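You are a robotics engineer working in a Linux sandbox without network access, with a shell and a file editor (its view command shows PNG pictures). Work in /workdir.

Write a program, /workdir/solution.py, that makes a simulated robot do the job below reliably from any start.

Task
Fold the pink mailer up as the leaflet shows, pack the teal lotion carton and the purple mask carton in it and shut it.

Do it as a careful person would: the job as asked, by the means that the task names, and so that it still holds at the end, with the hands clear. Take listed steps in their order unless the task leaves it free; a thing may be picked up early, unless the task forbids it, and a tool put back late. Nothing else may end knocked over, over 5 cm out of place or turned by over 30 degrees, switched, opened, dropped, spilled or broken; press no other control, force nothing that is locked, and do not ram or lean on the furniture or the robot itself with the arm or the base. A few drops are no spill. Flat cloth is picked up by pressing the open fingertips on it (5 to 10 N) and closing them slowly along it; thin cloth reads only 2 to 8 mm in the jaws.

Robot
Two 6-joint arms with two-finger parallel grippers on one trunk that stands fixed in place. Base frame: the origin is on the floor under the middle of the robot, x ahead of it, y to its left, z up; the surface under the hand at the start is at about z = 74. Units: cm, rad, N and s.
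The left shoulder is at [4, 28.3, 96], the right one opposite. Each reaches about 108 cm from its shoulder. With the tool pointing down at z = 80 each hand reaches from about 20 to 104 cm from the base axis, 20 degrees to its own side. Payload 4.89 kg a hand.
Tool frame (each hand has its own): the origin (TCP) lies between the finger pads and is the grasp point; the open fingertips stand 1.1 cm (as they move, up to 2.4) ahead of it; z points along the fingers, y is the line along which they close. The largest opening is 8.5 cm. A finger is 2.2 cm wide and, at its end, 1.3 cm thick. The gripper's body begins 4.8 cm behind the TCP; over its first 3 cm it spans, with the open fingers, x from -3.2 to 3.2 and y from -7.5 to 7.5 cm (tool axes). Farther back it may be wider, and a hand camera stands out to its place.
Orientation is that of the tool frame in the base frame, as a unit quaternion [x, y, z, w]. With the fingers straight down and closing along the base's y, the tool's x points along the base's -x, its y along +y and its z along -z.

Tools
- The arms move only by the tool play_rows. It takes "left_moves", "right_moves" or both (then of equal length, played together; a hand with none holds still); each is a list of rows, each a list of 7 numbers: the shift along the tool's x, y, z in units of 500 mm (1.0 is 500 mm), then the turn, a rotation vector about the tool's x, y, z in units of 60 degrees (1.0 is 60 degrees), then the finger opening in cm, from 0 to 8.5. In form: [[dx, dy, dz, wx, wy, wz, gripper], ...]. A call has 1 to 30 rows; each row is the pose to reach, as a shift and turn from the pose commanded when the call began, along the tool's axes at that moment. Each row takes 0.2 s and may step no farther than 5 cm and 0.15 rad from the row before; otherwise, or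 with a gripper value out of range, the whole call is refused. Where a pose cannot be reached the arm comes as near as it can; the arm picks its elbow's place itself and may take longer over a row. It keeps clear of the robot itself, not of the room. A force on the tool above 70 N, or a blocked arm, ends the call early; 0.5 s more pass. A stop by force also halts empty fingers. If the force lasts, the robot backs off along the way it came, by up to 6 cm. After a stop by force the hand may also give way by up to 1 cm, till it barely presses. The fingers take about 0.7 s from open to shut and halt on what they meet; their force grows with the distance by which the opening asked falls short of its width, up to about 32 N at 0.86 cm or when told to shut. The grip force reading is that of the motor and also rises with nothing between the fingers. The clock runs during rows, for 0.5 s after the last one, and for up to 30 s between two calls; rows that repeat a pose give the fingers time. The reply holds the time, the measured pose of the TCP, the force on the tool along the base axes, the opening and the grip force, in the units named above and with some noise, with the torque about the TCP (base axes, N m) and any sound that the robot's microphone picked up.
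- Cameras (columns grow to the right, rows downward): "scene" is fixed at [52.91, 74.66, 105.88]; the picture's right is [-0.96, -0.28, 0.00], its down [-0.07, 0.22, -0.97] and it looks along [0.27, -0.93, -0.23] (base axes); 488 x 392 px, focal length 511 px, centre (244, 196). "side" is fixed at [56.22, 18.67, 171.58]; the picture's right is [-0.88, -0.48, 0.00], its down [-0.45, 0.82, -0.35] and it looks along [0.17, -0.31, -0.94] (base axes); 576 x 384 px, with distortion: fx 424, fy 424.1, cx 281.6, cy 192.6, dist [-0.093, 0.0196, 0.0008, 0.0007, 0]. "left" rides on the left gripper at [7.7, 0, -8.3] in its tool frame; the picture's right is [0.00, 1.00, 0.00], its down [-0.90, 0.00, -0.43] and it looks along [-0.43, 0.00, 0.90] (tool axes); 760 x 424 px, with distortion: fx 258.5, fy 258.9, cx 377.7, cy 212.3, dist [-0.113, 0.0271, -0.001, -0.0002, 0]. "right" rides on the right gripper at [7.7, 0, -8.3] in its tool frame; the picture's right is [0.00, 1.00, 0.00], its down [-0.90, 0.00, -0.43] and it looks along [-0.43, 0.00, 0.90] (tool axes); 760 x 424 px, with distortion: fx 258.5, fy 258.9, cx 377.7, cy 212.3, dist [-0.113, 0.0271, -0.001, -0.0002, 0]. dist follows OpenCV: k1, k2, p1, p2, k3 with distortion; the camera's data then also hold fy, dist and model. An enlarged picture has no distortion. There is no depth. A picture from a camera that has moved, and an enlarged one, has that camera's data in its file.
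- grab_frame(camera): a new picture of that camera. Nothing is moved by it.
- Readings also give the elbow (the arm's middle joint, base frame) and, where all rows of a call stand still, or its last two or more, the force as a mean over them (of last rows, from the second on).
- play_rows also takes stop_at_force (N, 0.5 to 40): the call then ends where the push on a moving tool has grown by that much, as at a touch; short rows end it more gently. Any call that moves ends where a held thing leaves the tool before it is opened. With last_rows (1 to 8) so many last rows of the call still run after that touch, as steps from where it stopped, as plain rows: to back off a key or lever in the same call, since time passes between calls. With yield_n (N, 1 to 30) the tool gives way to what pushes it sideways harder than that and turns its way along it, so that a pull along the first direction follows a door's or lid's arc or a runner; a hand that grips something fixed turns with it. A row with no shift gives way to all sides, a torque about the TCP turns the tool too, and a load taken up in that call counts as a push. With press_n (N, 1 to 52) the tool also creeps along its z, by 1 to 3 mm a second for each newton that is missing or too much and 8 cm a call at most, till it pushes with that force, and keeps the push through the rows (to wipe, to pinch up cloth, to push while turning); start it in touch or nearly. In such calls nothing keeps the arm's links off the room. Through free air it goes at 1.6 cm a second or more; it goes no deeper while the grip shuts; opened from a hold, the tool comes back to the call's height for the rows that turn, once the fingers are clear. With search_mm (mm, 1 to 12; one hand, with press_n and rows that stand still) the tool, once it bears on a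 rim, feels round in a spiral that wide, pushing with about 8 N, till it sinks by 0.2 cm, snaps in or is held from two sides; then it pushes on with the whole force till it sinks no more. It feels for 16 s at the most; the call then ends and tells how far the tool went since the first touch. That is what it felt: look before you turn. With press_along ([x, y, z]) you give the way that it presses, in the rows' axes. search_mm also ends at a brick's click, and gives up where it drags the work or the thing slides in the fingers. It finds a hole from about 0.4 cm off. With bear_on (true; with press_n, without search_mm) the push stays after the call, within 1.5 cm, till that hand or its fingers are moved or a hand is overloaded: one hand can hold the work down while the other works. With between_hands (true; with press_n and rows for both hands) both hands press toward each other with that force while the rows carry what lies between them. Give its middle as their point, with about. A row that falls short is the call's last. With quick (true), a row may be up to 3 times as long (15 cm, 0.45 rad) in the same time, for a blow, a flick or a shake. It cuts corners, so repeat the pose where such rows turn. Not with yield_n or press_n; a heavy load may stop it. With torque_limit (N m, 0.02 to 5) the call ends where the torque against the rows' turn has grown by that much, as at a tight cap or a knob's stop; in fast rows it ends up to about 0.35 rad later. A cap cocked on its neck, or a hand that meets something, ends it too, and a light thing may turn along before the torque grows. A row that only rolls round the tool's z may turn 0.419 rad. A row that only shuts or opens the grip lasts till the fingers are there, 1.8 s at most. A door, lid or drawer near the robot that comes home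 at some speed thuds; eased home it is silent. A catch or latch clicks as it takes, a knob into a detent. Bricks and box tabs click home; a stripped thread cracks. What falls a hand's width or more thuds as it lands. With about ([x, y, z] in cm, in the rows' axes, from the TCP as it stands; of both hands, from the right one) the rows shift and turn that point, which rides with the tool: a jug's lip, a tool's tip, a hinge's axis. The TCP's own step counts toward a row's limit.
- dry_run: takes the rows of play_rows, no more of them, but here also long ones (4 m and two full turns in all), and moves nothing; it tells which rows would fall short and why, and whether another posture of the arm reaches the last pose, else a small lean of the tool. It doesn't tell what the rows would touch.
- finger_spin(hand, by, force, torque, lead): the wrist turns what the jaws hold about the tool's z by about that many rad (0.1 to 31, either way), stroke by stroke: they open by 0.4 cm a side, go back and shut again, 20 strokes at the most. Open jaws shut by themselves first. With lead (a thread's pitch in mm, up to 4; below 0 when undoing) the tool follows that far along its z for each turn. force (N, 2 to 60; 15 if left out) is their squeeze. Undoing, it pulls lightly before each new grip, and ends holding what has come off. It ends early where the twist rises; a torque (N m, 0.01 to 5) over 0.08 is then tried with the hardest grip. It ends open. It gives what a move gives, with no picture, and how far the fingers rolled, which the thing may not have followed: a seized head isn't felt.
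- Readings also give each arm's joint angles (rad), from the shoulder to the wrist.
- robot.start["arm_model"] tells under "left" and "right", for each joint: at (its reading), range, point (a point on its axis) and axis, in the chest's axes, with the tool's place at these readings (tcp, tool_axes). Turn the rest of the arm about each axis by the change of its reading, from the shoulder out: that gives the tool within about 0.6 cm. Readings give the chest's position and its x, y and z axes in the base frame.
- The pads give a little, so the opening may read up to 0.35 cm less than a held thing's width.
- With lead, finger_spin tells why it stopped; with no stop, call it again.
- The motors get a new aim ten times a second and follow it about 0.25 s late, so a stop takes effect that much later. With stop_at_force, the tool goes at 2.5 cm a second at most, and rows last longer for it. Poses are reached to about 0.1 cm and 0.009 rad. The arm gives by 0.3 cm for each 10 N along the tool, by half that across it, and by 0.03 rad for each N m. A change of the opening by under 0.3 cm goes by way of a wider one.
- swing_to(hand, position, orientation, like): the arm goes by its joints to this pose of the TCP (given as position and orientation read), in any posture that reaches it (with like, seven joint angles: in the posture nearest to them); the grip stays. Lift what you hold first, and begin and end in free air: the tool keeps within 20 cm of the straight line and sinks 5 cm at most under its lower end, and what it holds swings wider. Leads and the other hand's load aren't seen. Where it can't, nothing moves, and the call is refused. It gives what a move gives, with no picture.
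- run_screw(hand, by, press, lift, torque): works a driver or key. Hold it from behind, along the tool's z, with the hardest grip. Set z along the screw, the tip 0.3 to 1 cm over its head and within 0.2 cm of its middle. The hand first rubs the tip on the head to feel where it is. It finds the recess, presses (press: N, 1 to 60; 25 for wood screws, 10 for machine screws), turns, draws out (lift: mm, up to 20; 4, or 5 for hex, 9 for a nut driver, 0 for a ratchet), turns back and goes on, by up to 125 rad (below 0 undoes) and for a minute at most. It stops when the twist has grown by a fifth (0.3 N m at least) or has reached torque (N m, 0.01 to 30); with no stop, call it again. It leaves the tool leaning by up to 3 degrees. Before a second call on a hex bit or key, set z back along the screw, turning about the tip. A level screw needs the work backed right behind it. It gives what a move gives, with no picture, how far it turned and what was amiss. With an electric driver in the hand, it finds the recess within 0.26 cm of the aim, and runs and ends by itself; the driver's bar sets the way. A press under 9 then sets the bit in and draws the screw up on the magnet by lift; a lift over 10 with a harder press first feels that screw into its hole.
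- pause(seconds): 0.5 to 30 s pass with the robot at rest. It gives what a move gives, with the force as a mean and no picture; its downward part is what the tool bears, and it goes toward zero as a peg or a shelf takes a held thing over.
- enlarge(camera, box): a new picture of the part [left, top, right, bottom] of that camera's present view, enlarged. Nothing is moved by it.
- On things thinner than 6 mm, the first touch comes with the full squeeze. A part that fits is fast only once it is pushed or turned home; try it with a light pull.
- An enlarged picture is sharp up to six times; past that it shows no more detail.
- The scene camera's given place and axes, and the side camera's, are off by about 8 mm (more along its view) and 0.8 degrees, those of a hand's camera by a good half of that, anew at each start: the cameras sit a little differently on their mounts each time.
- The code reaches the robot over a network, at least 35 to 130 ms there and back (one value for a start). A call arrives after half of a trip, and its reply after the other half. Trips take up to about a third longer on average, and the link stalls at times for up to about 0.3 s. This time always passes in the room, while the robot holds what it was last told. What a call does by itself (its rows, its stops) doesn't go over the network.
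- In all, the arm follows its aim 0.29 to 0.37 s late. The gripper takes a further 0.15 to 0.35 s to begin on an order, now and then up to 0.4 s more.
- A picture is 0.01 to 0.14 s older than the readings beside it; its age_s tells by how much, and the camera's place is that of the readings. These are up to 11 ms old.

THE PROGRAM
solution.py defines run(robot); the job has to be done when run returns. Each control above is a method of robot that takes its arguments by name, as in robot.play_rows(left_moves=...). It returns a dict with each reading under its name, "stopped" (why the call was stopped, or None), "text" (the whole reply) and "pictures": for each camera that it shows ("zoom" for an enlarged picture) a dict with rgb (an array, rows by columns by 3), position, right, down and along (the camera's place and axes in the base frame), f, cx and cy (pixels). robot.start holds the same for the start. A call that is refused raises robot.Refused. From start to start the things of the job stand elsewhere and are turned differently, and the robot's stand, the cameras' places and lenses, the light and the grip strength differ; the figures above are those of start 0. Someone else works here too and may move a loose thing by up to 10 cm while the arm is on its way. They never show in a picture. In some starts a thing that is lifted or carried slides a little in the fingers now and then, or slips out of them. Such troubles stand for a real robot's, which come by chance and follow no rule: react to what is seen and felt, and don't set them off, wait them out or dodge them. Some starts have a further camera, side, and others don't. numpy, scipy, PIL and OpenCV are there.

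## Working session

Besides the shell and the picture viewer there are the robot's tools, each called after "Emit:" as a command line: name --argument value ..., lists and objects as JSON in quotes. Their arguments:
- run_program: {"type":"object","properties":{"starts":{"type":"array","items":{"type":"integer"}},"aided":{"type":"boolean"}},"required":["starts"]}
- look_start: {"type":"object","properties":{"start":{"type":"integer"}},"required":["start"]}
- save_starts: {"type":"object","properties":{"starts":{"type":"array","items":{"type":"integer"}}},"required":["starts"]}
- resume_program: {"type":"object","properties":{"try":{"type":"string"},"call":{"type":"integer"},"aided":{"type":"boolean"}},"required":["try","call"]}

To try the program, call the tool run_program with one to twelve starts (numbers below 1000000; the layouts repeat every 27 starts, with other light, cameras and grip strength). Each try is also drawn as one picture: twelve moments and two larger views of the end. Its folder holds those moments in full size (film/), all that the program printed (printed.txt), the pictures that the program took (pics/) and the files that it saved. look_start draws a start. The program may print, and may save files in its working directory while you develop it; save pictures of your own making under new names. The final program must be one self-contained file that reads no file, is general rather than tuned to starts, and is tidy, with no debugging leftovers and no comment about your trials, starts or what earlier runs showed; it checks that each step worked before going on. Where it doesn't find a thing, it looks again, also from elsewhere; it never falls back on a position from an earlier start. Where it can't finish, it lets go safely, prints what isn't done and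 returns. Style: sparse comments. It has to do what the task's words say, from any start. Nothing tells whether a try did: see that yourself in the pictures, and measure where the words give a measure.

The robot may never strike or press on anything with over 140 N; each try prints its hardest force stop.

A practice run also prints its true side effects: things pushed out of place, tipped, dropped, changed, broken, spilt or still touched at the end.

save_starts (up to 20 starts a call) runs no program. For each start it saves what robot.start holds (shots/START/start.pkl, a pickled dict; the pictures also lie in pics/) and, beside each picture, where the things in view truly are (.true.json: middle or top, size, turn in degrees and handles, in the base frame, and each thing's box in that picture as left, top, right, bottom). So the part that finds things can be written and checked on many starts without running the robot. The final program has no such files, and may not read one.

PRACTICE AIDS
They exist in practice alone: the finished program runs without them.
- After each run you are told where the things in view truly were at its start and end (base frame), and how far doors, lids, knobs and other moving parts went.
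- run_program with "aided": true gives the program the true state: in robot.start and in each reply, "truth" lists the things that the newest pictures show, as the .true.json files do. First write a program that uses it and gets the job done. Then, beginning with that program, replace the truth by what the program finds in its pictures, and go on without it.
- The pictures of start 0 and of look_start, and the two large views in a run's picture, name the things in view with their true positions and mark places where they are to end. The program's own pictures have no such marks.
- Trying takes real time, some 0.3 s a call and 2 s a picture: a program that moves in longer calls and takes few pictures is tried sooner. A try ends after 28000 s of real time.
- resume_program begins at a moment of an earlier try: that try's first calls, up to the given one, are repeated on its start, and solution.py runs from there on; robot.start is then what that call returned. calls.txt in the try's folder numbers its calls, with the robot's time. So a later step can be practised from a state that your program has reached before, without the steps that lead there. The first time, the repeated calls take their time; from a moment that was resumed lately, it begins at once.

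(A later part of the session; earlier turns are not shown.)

View /workdir/m.png

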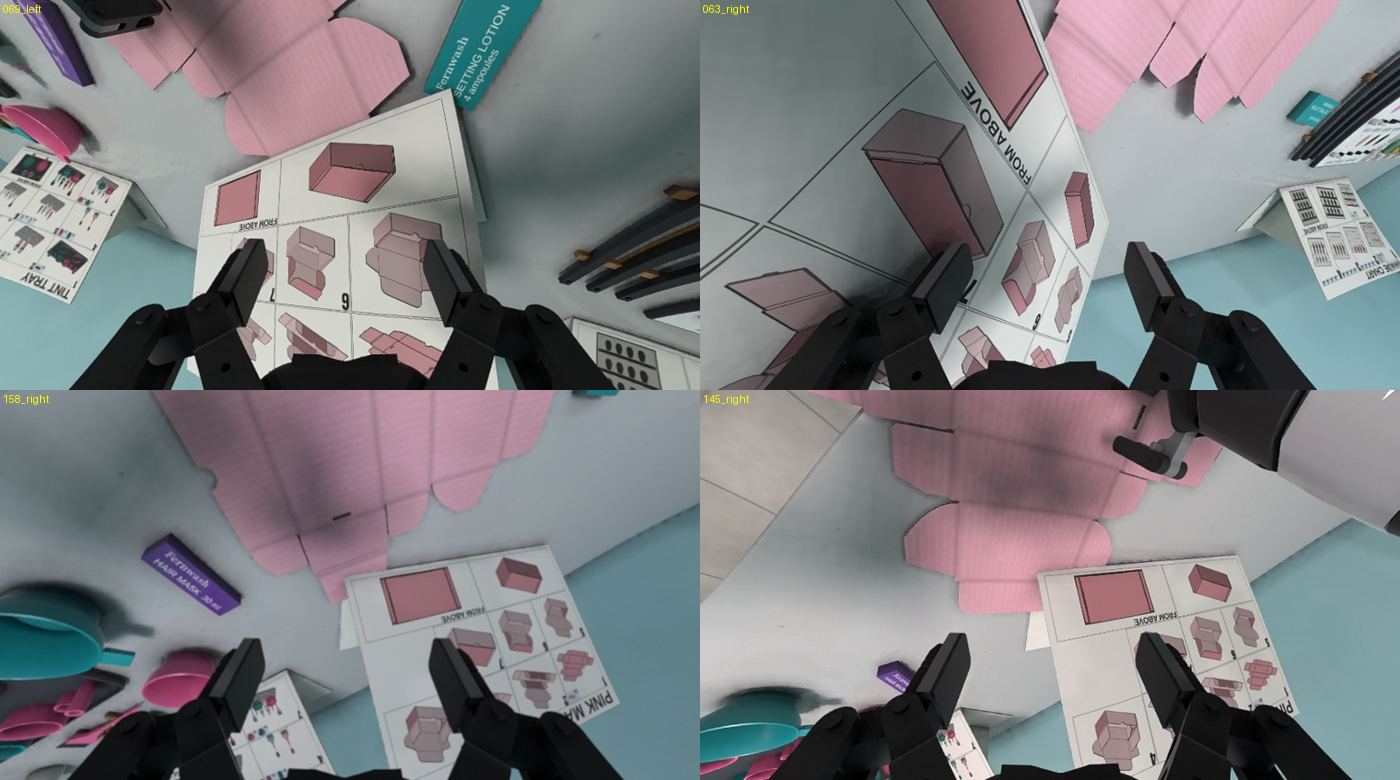

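```bash
cd /workdir; ls; ls dev runs | head -150; wc -l dev/core.py dev/see.py dev/job.py dev/job_v53.py dev/job_v58.py
```

```text
__pycache__
c1.py
c2.py
chk.py
ck2.py
clr.py
dev
geo.py
last.sh
lay.py
leaflets.pkl
lg.sh
m.png
m1.png
m1_1.png
m1_2.png
m2.png
mk.sh
mock.py
mont.py
mx.sh
o27.py
ortho.py
pics
reach.py
rel.py
runs
shots
solution.py
st.sh
start0
summ.py
t1.py
t10.py
t11.py
t12.py
t13.py
t14.py
t15.py
t16.py
t17.py
t2.py
t3.py
t4.py
t5.py
t6.py
t7.py
t8.py
t9.py
tb.py
tl.sh
v1.py
vt.py
wl.sh
dev:
aid.py
core.py
dbg.py
e1.py
e2.py
e3.py
e4.py
e5.py
e6.py
e7.py
e8.py
e9.py
fallback_053.py
job.py
job_v44.py
job_v47.py
job_v53.py
job_v54.py
job_v58.py
kin.py
lib0.py
main.py
p1.py
s1.py
s2.py
see.py
see_v53.py
steps.py
steps_old.py
x1.py
x2.py
x3.py
x4.py
x5.py
x6.py
x7.py
x8.py
x9.py

runs:
003_start1
004_start7
005_start6
006_start7
007_start7
008_start7
009_start7
010_start7
011_start7
012_start7
013_start5
014_start5
015_start5
016_start5
017_start5
018_start5
019_start5
020_start5
021_start5
022_start5
023_start5
024_start5
025_start5
026_start5
027_start5
028_start5
029_start5
030_start5
031_start13
031_start17
031_start2
031_start23
032_start5
033_start17
034_start17
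035_start0
035_start13
035_start22
035_start23
036_start22
037_start0
038_start0
039_start0
040_start0
041_start5
041_start9
042_start5
043_start5
044_start0
044_start12
044_start13
044_start17
044_start21
044_start22
044_start4
044_start5
044_start9
045_start9
046_start1
046_start10
046_start12
046_start15
046_start2
046_start3
046_start7
046_start8
047_start1
047_start11
047_start12
047_start15
047_start16
047_start2
047_start3
047_start8
048_start0
048_start14
048_start17
048_start22
048_start23
048_start4
049_start0
049_start14
049_start17
049_start22
050_start0
050_start13
050_start14
050_start22
050_start4
051_start0
051_start14
051_start17
051_start4
052_start13
052_start17
052_start18
052_start23
052_start4
053_start35
053_start46
053_start47
053_start51
053_start52
053_start53
054_start0
054_start13
054_start14
054_start17
054_start18
   225 dev/core.py
   327 dev/see.py
   958 dev/job.py
   818 dev/job_v53.py
   942 dev/job_v58.py
  3270 total
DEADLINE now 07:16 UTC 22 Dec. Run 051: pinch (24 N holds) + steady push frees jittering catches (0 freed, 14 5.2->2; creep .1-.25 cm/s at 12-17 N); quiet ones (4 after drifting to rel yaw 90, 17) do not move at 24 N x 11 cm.
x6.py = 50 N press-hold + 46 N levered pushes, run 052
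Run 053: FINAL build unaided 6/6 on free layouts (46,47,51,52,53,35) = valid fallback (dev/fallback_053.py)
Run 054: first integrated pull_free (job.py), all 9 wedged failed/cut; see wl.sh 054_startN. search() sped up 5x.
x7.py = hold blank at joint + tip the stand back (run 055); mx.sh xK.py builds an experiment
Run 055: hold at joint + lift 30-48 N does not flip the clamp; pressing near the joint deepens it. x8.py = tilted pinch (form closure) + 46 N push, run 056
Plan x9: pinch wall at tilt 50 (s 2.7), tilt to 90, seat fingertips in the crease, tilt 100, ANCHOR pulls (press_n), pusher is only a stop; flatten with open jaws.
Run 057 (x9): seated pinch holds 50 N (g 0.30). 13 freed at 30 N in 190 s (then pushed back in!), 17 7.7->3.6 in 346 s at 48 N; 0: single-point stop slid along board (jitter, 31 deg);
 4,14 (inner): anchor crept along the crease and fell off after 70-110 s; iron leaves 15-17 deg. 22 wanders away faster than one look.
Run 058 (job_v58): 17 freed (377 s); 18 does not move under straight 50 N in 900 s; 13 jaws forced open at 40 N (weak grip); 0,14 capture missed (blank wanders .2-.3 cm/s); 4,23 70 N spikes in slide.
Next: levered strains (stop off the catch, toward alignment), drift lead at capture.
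```

```bash
cd /workdir; cat dev/core.py
```

```text
import re

import cv2
import numpy as np
from scipy.spatial.transform import Rotation as Rot

HANDS = ('left', 'right')
HAND = {-1: 'left', 1: 'right'}
UP = np.array([0., 0., 1.])
DOWN = np.diag([-1., 1., -1.])
SHUT, OPEN = 0., 8.5
CARD = .24


class Trouble(Exception):
    pass


def vec(*v):
    return np.array(v, float)


def unit(v):
    return np.asarray(v, float) / np.linalg.norm(v)


def sin(deg):
    return np.sin(np.radians(deg))


def cos(deg):
    return np.cos(np.radians(deg))


def wrap(deg):
    return (deg + 180) % 360 - 180


def rotv(v):
    return cv2.Rodrigues(np.asarray(v, float))[0]


def rz(deg):
    return rotv([0, 0, np.radians(deg)])


def turn_between(a, b):
    return Rot.from_matrix(a.T @ b).as_rotvec()


def split(R):
    """Tool orientation as a lean vector and a roll from straight down."""
    axis = np.cross(UP, -R[:, 2])
    size = np.linalg.norm(axis)
    lean = axis / size * np.arctan2(size, -R[2, 2]) if size > 1e-9 else np.zeros(3)
    Z = rotv(-lean) @ R @ DOWN
    return np.r_[lean[:2], np.arctan2(Z[1, 0], Z[0, 0])]


def join(a):
    return rotv([a[0], a[1], 0]) @ rotv([0, 0, a[2]]) @ DOWN


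def tip_length(grip):
    return np.sqrt(5.7 ** 2 - max(grip / 2 - .68, 0) ** 2) - 3.31


def tip(point, R, grip=SHUT):
    """Pose that puts the middle of the fingertips at the point."""
    return point - R[:, 2] * tip_length(grip), R, grip


def against(point, normal, R, grip=SHUT):
    """Pose in which the fingertips just touch the face with this outward normal."""
    x, y, z = np.abs(normal @ R)
    return tip(point + normal * (1.1 * x + grip / 2 * y + max(.75 * y, 1.3 * y - .6 * z)), R, grip)


def shifted(pose, by):
    return pose[0] + by, pose[1], pose[2]


def backed(pose, by):
    return shifted(pose, -by * pose[1][:, 2])


def swung(pose, pivot, axis, deg):
    R = rotv(axis * np.radians(deg))
    return pivot + R @ (pose[0] - pivot), R @ pose[1], pose[2]


def as_row(start, pose):
    shift, turn = (pose[0] - start[0]) @ start[1] / 50, turn_between(start[1], pose[1]) / np.radians(60)
    return [float(v) for v in (*shift, *turn, np.clip(pose[2], SHUT, OPEN))]


class Place:
    """Frame on the table: x to the right (mirrored for side -1), y ahead, z up."""

    def __init__(self, origin, yaw=-90., side=1):
        self.origin, self.yaw, self.side = np.asarray(origin, float), yaw, side
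        self.axes = rz(yaw) @ np.diag([side, 1., 1.])

    def on(self, side):
        return Place(self.origin, self.yaw, side)

    def at(self, *p):
        return self.origin + self.axes @ vec(*p)

    def dir(self, *v):
        return self.axes @ vec(*v)

    def local(self, p):
        return (np.asarray(p) - self.origin) @ self.axes

    def tool(self, toward=0., lean=0., roll=0.):
        """Tool leaning toward an azimuth; at roll 0 its camera is on the near side, at 90 toward +x."""
        axis = np.cross(UP, self.dir(cos(toward), sin(toward), 0))
        return rotv(axis * np.radians(lean)) @ rz(self.yaw + 90 + self.side * roll) @ DOWN


class Arms:
    def __init__(self, robot):
        self.robot, self.last = robot, robot.start
        self.aim = {}
        for h in HANDS:
            grip = self.opening(h)
            self.aim[h] = (*self.pose(h), min(grip, OPEN) if grip > .45 else SHUT)

    def pose(self, h):
        return vec(*self.last[h + '_position']), Rot.from_quat(self.last[h + '_orientation']).as_matrix()

    def opening(self, h):
        return self.last[h + '_opening']

    def fingertips(self, h):
        p, R, grip = self.aim[h]
        return p + R[:, 2] * tip_length(grip)

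    def force(self, h):
        return vec(*self.last.get(h + '_mean force', self.last[h + '_ft_force']))

    def rows(self, ways, step, turn):
        now = {h: self.aim[h] for h in ways}
        rows = {h: [] for h in ways}
        for k in range(max(map(len, ways.values()))):
            goal = {h: w[min(k, len(w) - 1)] for h, w in ways.items()}
            ends = {h: (split(now[h][1]), split(goal[h][1])) for h in ways}
            n = max(max(np.linalg.norm(goal[h][0] - now[h][0]) / step, np.linalg.norm(b - a) * 1.15 / turn)
                    for h, (a, b) in ends.items())
            n = max(1, int(np.ceil(n - 1e-6)))
            for h, (a, b) in ends.items():
                (p, _, g), (q, _, e) = now[h], goal[h]
                rows[h] += [(p + (q - p) * t, join(a + (b - a) * t), g + (e - g) * t) for t in np.arange(1, n + 1) / n]
            now = goal
        return rows

    def move(self, ways, step=3.5, turn=.14, settle=0, carrying=False, **options):
        """Play waypoints (position, orientation, opening) per hand; returns why it stopped, if it did."""
        rows = {h: r + r[-1:] * settle for h, r in self.rows(ways, step, turn).items()}
        while any(rows.values()):
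            moves = {h + '_moves': [as_row(self.aim[h], pose) for pose in r[:30]] for h, r in rows.items()}
            self.last = reply = self.robot.play_rows(**moves, **options)
            stopped, played = reply['stopped'], max(map(len, moves.values()))
            if stopped:
                row = re.search(r'row (\d+)', stopped)
                played = min(played, int(row.group(1))) if row else played
            elif any('out of reach' in key for key in reply):
                stopped = 'out of reach'
            for h, r in rows.items():
                goal = r[played - 1]
                self.aim[h] = (*self.pose(h), goal[2]) if stopped or 'press_n' in options else goal
            if stopped and (carrying or 'left the tool' not in stopped):
                return stopped
            if stopped:
                rows = self.rows({h: r[played - 1:] for h, r in rows.items()}, step * 1.01, turn * 1.01)
            else:
                rows = {h: r[played:] for h, r in rows.items()}

    def rest(self, ways, **options):
        """End in free air, where the measured pose is the commanded one; a press leaves the two apart."""
        self.run(ways, settle=2, **options)
        for h in ways:
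            self.aim[h] = (*self.pose(h), self.aim[h][2])

    def run(self, ways, **options):
        stopped = self.move(ways, **options)
        if stopped:
            raise Trouble(f'a move was stopped: {stopped}')

    def go(self, h, *way, **options):
        self.run({h: way}, **options)

    def both(self, left, right, **options):
        self.run({'left': left, 'right': right}, **options)

    def touch(self, h, *way, newtons=3, step=.35):
        return bool(self.move({h: way}, step=step, stop_at_force=newtons))

    def ease(self, h, *way, short=0.):
        """Move slowly through what should be free air, up to this distance from the end."""
        if self.touch(h, *way, newtons=5, step=1) and np.linalg.norm(self.aim[h][0] - way[-1][0]) > short:
            raise Trouble(f'the {h} hand met something unexpected')

    def reaches(self, h, *way):
        rows = self.rows({h: way}, 60, .8)[h]
        try:
            return 'every row is in reach' in self.robot.dry_run(**{h + '_moves': [as_row(self.aim[h], r) for r in rows]})['text']
        except self.robot.Refused:
            return False

    def grip(self, h, opening):
        self.go(h, (*self.aim[h][:2], opening), settle=1)
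        return self.opening(h)

    def shift(self, h, by, **options):
        return self.go(h, shifted(self.aim[h], by), **options)

    def wait(self, seconds):
        self.last = self.robot.pause(seconds=seconds)

    def bear(self, h, newtons):
        """Press straight down and keep pressing."""
        along = [float(v) for v in -UP @ self.aim[h][1]]
        self.go(h, self.aim[h], settle=6, press_n=newtons, press_along=along, bear_on=True)
```

```bash
cd /workdir; cat dev/see.py
```

```text
def mirrored(half):
    return half + [(-x, y) for x, y in half[::-1]]


def mailer_panels():
    """Name: (parent, point on the crease, way out from it, outline in the flat blank)."""
    panels = {
        'base': (None, None, None, mirrored([(8.82, -5.15), (8.82, 5.15)])),
        'front': ('base', (0, -5.15), (0, -1), mirrored([(8.6, -5.15), (8.6, -11.27), (1.2, -11.27), (.4, -10.4)])),
        'back': ('base', (0, 5.15), (0, 1), mirrored([(8.6, 5.15), (8.6, 11.3)])),
        'lid': ('back', (0, 11.24), (0, 1), mirrored([(7.8, 11.24), (7.8, 21.25)])),
        'flap': ('lid', (0, 21.2), (0, 1), mirrored([(7.35, 21.2), (7.3, 24.9), (7., 25.7), (6.4, 26.25), (5.5, 26.5)]))}
    ear = [(8.49, 5.5), (12.9, 5.5), (13.3, 5.9), (13.3, 9.5), (10.8, 10.9), (8.49, 11.1)]
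    wing = [(7.7, 11.45), (9.1, 11.75), (10.4, 12.6), (11.7, 13.95), (12.95, 15.7), (12.95, 18.65), (7.7, 20.55)]
    for side, name in HAND.items():
        for part, parent, outline in (
                ('front ear', 'front', [(x, -y) for x, y in ear]), ('back ear', 'back', ear), ('wing', 'lid', wing),
                ('outer', 'base', [(8.82, -5.27), (15, -5.27), (15, 5.27), (8.82, 5.27)]),
                ('top', name + ' outer', [(14.92, -4.92), (15.6, -4.92), (15.6, 4.92), (14.92, 4.92)]),
                ('inner', name + ' top', [(15.6, -4.92), (21.47, -4.62), (21.47, 4.62), (15.6, 4.92)])):
            panels[f'{name} {part}'] = parent, (side * outline[0][0], 0), (side, 0), [(side * x, y) for x, y in outline]
    return panels


PANELS = mailer_panels()


class Shape:
    """Flat faces whose place follows from a state: x, y, z, yaw, pitch, roll and crease angles."""

    def __init__(self, colour, thickness=0.):
        self.colour, self.thickness = colour, thickness
        faces = self.faces({})
        self.first = np.cumsum([0] + [len(f) for f in faces[:-1]])
        marks = [(k, first + i, first + (i + 1) % len(face), t)
                 for k, (face, first) in enumerate(zip(faces, self.first)) for i in range(len(face))
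                 for t in np.linspace(0, 1, int(np.linalg.norm(face[(i + 1) % len(face)] - face[i]) / .45) + 1, endpoint=False)]
        self.face, self.start, self.end, self.part = (np.array(column) for column in zip(*marks))

    def corners(self, state):
        R = rz(state['yaw']) @ rotv(np.radians([state.get('roll', 0), state.get('pitch', 0), 0]))
        return np.vstack(self.faces(state)) @ R.T + vec(state['x'], state['y'], state['z'])

    def rim(self, state):
        corners = self.corners(state)
        return corners[self.start] + self.part[:, None] * (corners[self.end] - corners[self.start])

    def skin(self, state, view):
        """Shift from each rim point to the surface that the camera sees, and the rim's direction."""
        corners = self.corners(state)
        a, b, c = (corners[self.first + i] for i in range(3))
        normals = np.cross(b - a, c - a)
        normals *= (np.sign(((view.position - a) * normals).sum(1)) / np.linalg.norm(normals, axis=1))[:, None]
        return normals[self.face] * self.thickness / 2, corners[self.end] - corners[self.start]

    def silhouette(self, pixels, size, scale=1):
        mask = np.zeros([n * scale for n in size], np.uint8)
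        fixed = np.round(((np.clip(pixels, -999, 1999) + .5) * scale - .5) * 8).astype(np.int32)
        for k in range(len(self.first)):
            cv2.fillPoly(mask, [fixed[self.face == k]], 1, shift=3)
        return mask


class Mailer(Shape):
    def frames(self, state):
        frames = {}
        for name, (parent, point, way, _) in PANELS.items():
            R, t = frames[parent] if parent else (np.eye(3), UP * CARD / 2)
            if state.get(name):
                fold, pivot = rotv(vec(way[1], -way[0], 0) * np.radians(state[name])), vec(*point, 0)
                R, t = R @ fold, R @ (pivot - fold @ pivot) + t
            frames[name] = R, t
        return frames

    def faces(self, state):
        return [np.array(PANELS[name][3]) @ R[:, :2].T + t for name, (R, t) in self.frames(state).items()]

    def point(self, state, panel, x, y):
        """Where a point of the flat blank has gone."""
        R, t = self.frames(state)[panel]
        return place_of(state).at(*(R @ vec(x, y, 0) + t))


class Carton(Shape):
    def __init__(self, name, colour, lean, *size):
        self.name, self.lean, self.size, self.width = name, lean, vec(*size), size[1]
        super().__init__(colour)

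    def faces(self, state):
        ring = np.array([(1, 1, 0), (-1, 1, 0), (-1, -1, 0), (1, -1, 0)]) * self.size / 2
        low, high = ring, ring + UP * self.size[2]
        return [high] + [np.array([low[i - 1], low[i], high[i], high[i - 1]]) for i in range(4)]


class Leaflet(Shape):
    """The three largest drawings on the sloping board; its origin is the middle of the lower edge."""
    width, depth, slope = 42, 18, 61
    drawings = ([(4.3, 1), (15.7, 1), (15.7, 7.8), (4.3, 7.8)],
                [(-15.3, 6.4), (-12.3, 8.5), (-5.2, 5.8), (-5.2, 3.2), (-8.1, 1.1), (-15.3, 3.8)],
                [(.2, 14.6), (2.8, 16.7), (9.2, 14.5), (9.2, 12.2), (6.6, 10.2), (.2, 12.6)])

    def faces(self, state):
        return [np.array(outline) @ [[1, 0, 0], [0, cos(self.slope), sin(self.slope)]] + .4 * UP for outline in self.drawings]


MAILER, LEAFLET = Mailer('pink', CARD), Leaflet('pink')
TEAL = Carton('teal lotion carton', 'teal', 10, 9, 5, 1.8)
PURPLE = Carton('purple mask carton', 'purple', 0, 11, 3.4, 1.9)


def place_of(state):
    return Place([state['x'], state['y'], state['z']], state['yaw'])


def state_of(place):
    return dict(zip('xyz', map(float, place.origin)), yaw=place.yaw)


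def ramp(x, low, high):
    return np.clip((x - low) / (high - low), 0, 1).astype(np.float32)


def filled(mask):
    return cv2.morphologyEx(mask, cv2.MORPH_CLOSE, np.ones((5, 5)))


def sample(image, pixels, outside=0.):
    flat = pixels.reshape(-1, pixels.shape[-2], 2).astype(np.float32)
    return np.vstack([cv2.remap(image, rows, None, cv2.INTER_LINEAR, borderValue=outside)
                      for rows in np.array_split(flat, len(flat) // 30000 + 1)]).reshape(pixels.shape[:-1])


class Camera:
    def __init__(self):
        self.mount, self.white = np.zeros(6), None


class View:
    def __init__(self, picture, camera):
        self.camera, self.position = camera, vec(*picture['position'])
        self.axes = np.array([picture['right'], picture['down'], picture['along']], float).T
        self.lens = picture['f'], picture.get('fy', picture['f']), picture['cx'], picture['cy'], *picture.get('dist', [0] * 5)
        rgb = cv2.GaussianBlur(picture['rgb'].astype(np.float32), (0, 0), .6)
        if camera.white is None:
            tint = np.log((rgb + 8) / (rgb[..., 1:2] + 8))
            grey = (np.abs(tint).max(2) < .22) & (rgb[..., 1] > np.median(rgb[..., 1]))
            camera.white = np.median(rgb[grey], axis=0)
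        r, g, b = cv2.split(rgb / camera.white)
        self.light, self.red, self.blue = (r + g + b) / 3, np.log((r + .05) / (g + .05)), np.log((b + .05) / (g + .05))
        dark = cv2.morphologyEx((np.maximum(np.maximum(r, g), b) < .3).astype(np.uint8), cv2.MORPH_OPEN, np.ones((7, 7)))
        dark &= (np.abs(self.red) < .3) & (np.abs(self.blue) < .3)
        self.hidden = cv2.dilate(cv2.morphologyEx(dark, cv2.MORPH_CLOSE, np.ones((15, 15))), np.ones((5, 5))).astype(np.float32)
        self.colours = {
            'pink': (ramp(self.red, .1, .2) * ramp(self.red, .95, .8) * ramp(self.blue, .34, .24), r - g),
            'teal': (filled(ramp(self.red, -.25, -.55) * ramp(np.abs(self.blue), .4, .3)), (g - r) / (self.light + .6)),
            'purple': (filled(ramp(self.blue - .3 * np.abs(self.red), .1, .24) * ramp(self.red, -.16, -.06) * ramp(self.red, .9, .7)),
                       (b - g) / (self.light + .6))}

    def project(self, points):
        fx, fy, cx, cy, k1, k2, p1, p2, k3 = self.lens
        mount = self.camera.mount
        axes, origin = self.axes @ rotv(mount[3:]), self.position + self.axes @ mount[:3]
        x, y, z = np.moveaxis((points - origin.astype(points.dtype)) @ axes.astype(points.dtype), -1, 0)
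        z = np.maximum(z, .35 * np.hypot(x, y) + 1e-3)
        x, y = x / z, y / z
        r = x * x + y * y
        k = 1 + r * (k1 + r * (k2 + r * k3)) + 2 * (p1 * y + p2 * x)
        return np.stack([fx * (x * k + p2 * r) + cx, fy * (y * k + p1 * r) + cy], -1)

    def votes(self, colour):
        return (2 * self.colours[colour][0] - 1) * (1 - self.hidden)


def border(shape, state, view):
    """Rim points on the outline of the shape in this view, with their pixels and outward normals."""
    skin, along = shape.skin(state, view)
    rim = shape.rim(state) + skin
    pixels = view.project(rim)
    normals = (view.project(rim + .01 * along) - pixels) @ [[0, 1], [-1, 0]]
    normals /= np.linalg.norm(normals, axis=1)[:, None] + 1e-9
    mask = shape.silhouette(pixels, view.hidden.shape, 3)

    def covered(by):
        return sample(mask, (pixels + by * normals)[None] * 3 + 1, 1)[0] > 0

    normals[covered(.9)] *= -1
    keep = np.flatnonzero(covered(-2.5) & ~covered(.9) & ~covered(3.5) & (shape.part > 0))
    return keep, skin[keep], pixels[keep], normals[keep]


def edges(shape, state, view, reach):
    """Where the colour really ends, along the normals of the shape's outline."""
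    keep, skin, pixels, normals = border(shape, state, view)
    if not len(keep):
        return keep, skin, pixels, normals, 0
    steps = np.arange(-reach - 3, reach + 3.1, .5)
    zoom = np.maximum(1, 28 / np.linalg.norm(shape.rim(state)[keep] - view.position, axis=1))[:, None]
    lines = pixels[:, None] + steps[:, None] * (normals * zoom)[:, None]
    member, level = (sample(image, lines) for image in view.colours[shape.colour])
    hidden = sample(view.hidden, lines, 1)
    fall = level[:, 4:-8] - level[:, 8:-4]
    fits = (member[:, 1:-11] > .5) & (member[:, 11:-1] < .5) & (hidden[:, 1:-11] + hidden[:, 11:-1] == 0)
    best = np.argmax(fall * fits * (1 - .5 * np.abs(steps[6:-6]) / reach), axis=1)
    near = np.abs(np.arange(fall.shape[1]) - best[:, None]) <= 3
    weights = np.maximum(fall - .4 * (fall * near).max(1)[:, None], 0) * near + 1e-9
    found = pixels + normals * zoom * (weights @ steps[6:-6] / weights.sum(1))[:, None]
    good = fits[np.arange(len(best)), best]
    return keep[good], skin[good], found[good], (normals / zoom)[good], (hidden[:, np.abs(steps) < 3].max(1) == 0).sum()


def fit(shape, views, guess, spread, calibrate=False, reaches=(12, 8, 6, 4, 3, 3)):
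    """Refine the entries of the state named in spread; also gives the share of the outline that matches."""
    names, cameras = list(spread), list({id(v.camera): v.camera for v in views}.values()) if calibrate else []
    sigma = np.r_[[spread[n] for n in names], np.tile([.5, .5, .5, .01, .01, .01], len(cameras))]
    prior = np.r_[[guess.get(n, 0) for n in names], np.zeros(6 * len(cameras))]
    now = np.zeros(len(sigma))

    def state_at(scaled):
        values = prior + scaled * sigma
        for camera, mount in zip(cameras, values[len(names):].reshape(-1, 6)):
            camera.mount = mount
        return {**guess, **dict(zip(names, map(float, values)))}

    def misses(scaled):
        rim = shape.rim(state_at(scaled))
        return np.concatenate([((view.project(rim[keep] + skin) - found) * normals).sum(1)
                               for view, (keep, skin, found, normals, _) in zip(views, seen)])

    for reach in reaches:
        seen = [edges(shape, state_at(now), view, reach) for view in views]
        miss = misses(now)
        slopes = np.column_stack([(misses(now + 1e-3 * e) - miss) / 1e-3 for e in np.eye(len(now))])
        step = np.zeros(len(now))
        for _ in range(4):
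            weights = .2 / (1 + ((miss + slopes @ step) / (reach / 5)) ** 2)
            step = -np.linalg.solve(slopes.T * weights @ slopes + np.eye(len(now)), slopes.T @ (weights * miss) + now)
        now += step
    matched = (np.abs(misses(now)) < 1.5).sum()
    return state_at(now), matched / max(sum(s[-1] for s in seen), 40)


def probes(shape, state, view):
    """Pairs of points just inside and just outside the shape's outline, from its origin and in its own axes."""
    keep, _, _, normals = border(shape, state, view)
    pick = slice(None, None, len(keep) // 70 + 1)
    ray = shape.rim(state)[keep[pick]] - view.position
    ray /= np.linalg.norm(ray, axis=1)[:, None]
    out = normals[pick] @ view.axes[:, :2].T
    out -= ray * (out[:, 2] / np.minimum(ray[:, 2], -.3))[:, None]
    out = 1.2 * out / np.linalg.norm(out, axis=1)[:, None] @ rz(state['yaw'])
    rim = shape.rim({**state, 'x': 0, 'y': 0, 'yaw': 0})[keep[pick]]
    return np.stack([rim - out, rim + out], 1).astype(np.float32)


def search(shape, views, state, xs, ys, yaws):
    """Coarse place of a shape: its colour just inside the outline and none just outside."""
    poses = np.stack(np.meshgrid(xs, ys, yaws), -1).reshape(-1, 3, 1).astype(np.float32)
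    tests = [(view, probes(shape, state, view), cv2.GaussianBlur(view.votes(shape.colour), (0, 0), 2)) for view in views]
    for stride, kept in ((len(views) + 1, 1000), (1, 1)):
        x, y, yaw = poses.transpose(1, 0, 2)
        score, c, s = np.zeros(len(poses)), cos(yaw), sin(yaw)
        for view, pairs, votes in tests:
            u, v, z = pairs[::stride].reshape(-1, 3).T
            if len(u):
                seen = sample(votes, view.project(np.stack([x + c * u - s * v, y + s * u + c * v, 0 * x + z], -1)))
                score += (seen[:, ::2] - seen[:, 1::2]).mean(1)
        poses = poses[np.argsort(-score)[:kept]]
    return {**state, **dict(zip(('x', 'y', 'yaw'), map(float, poses.ravel())))}


def agreement(shape, views, state):
    """Area in square cm by which the shape's colour outweighs other colours within its outline."""
    rim, total = shape.rim(state), 0.
    for view in views:
        mask = shape.silhouette(view.project(rim), view.hidden.shape)
        total += view.votes(shape.colour)[mask > 0].sum() * (np.linalg.norm(rim.mean(0) - view.position) / view.lens[0]) ** 2
    return total


def table_edge(views, top):
    """The table's near edge: a step in colour that runs across the robot's front in every view."""
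    xs = np.arange(40, 85, .1)
    grid = np.stack(np.meshgrid(xs, np.arange(-45, 45, .5), top), -1)[:, :, 0]
    score = np.zeros(len(xs) - 8)
    for view in views:
        pixels = view.project(grid)
        masked = sample(np.maximum(view.hidden, view.colours['pink'][0]), pixels, 1) > .3
        planes = np.stack([sample(p, pixels) for p in (np.log(view.light + .05), 2 * view.red, 2 * view.blue)], -1)
        steps = np.ma.array(np.linalg.norm(planes[:, 8:] - planes[:, :-8], axis=2), mask=masked[:, 8:] | masked[:, :-8])
        score += np.log(np.where(steps.count(0) > 50, np.ma.median(steps, 0).filled(0), 0) + .03)
    score = np.maximum(score - np.median(score), 0)
    near = np.abs(xs[4:-4] - xs[4:-4][score.argmax()]) < .9
    weights = np.maximum(score - .6 * score.max(), 0) * near
    return float(xs[4:-4] @ weights / weights.sum()) if score.max() > .5 * len(views) else None


class Plan:
    """Map of the table in half-centimetre cells."""
    grid = np.stack(np.meshgrid(np.arange(40, 115, .5), np.arange(-75, 75, .5)), -1)
    x, y = grid[..., 0], grid[..., 1]

    @classmethod
    def cells(cls, points):
        return (points[..., :2] - cls.grid[0, 0]) * 2

    @classmethod
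    def cover(cls, shape, state):
        return shape.silhouette(cls.cells(shape.rim(state)), cls.x.shape) > 0

    @classmethod
    def local(cls, place):
        return np.moveaxis((cls.grid - place.origin[:2]) @ place.axes[:2, :2], -1, 0)

    @staticmethod
    def distance(mask):
        return cv2.distanceTransform((~mask).astype(np.uint8), cv2.DIST_L2, 5) / 2

    @classmethod
    def clutter(cls, views, top, known):
        """Cells that no view shows as bare table, apart from the known things."""
        bare = cls.distance(known) < 2
        for view in views:
            plain = (np.abs(view.red) < .16) & (np.abs(view.blue) < .16) & (view.light > .5)
            bare |= sample(plain.astype(np.float32), view.project(np.dstack([cls.grid, 0 * cls.x + top]))) > .5
        return cv2.morphologyEx((~bare).astype(np.uint8), cv2.MORPH_OPEN, np.ones((3, 3))) > 0
```

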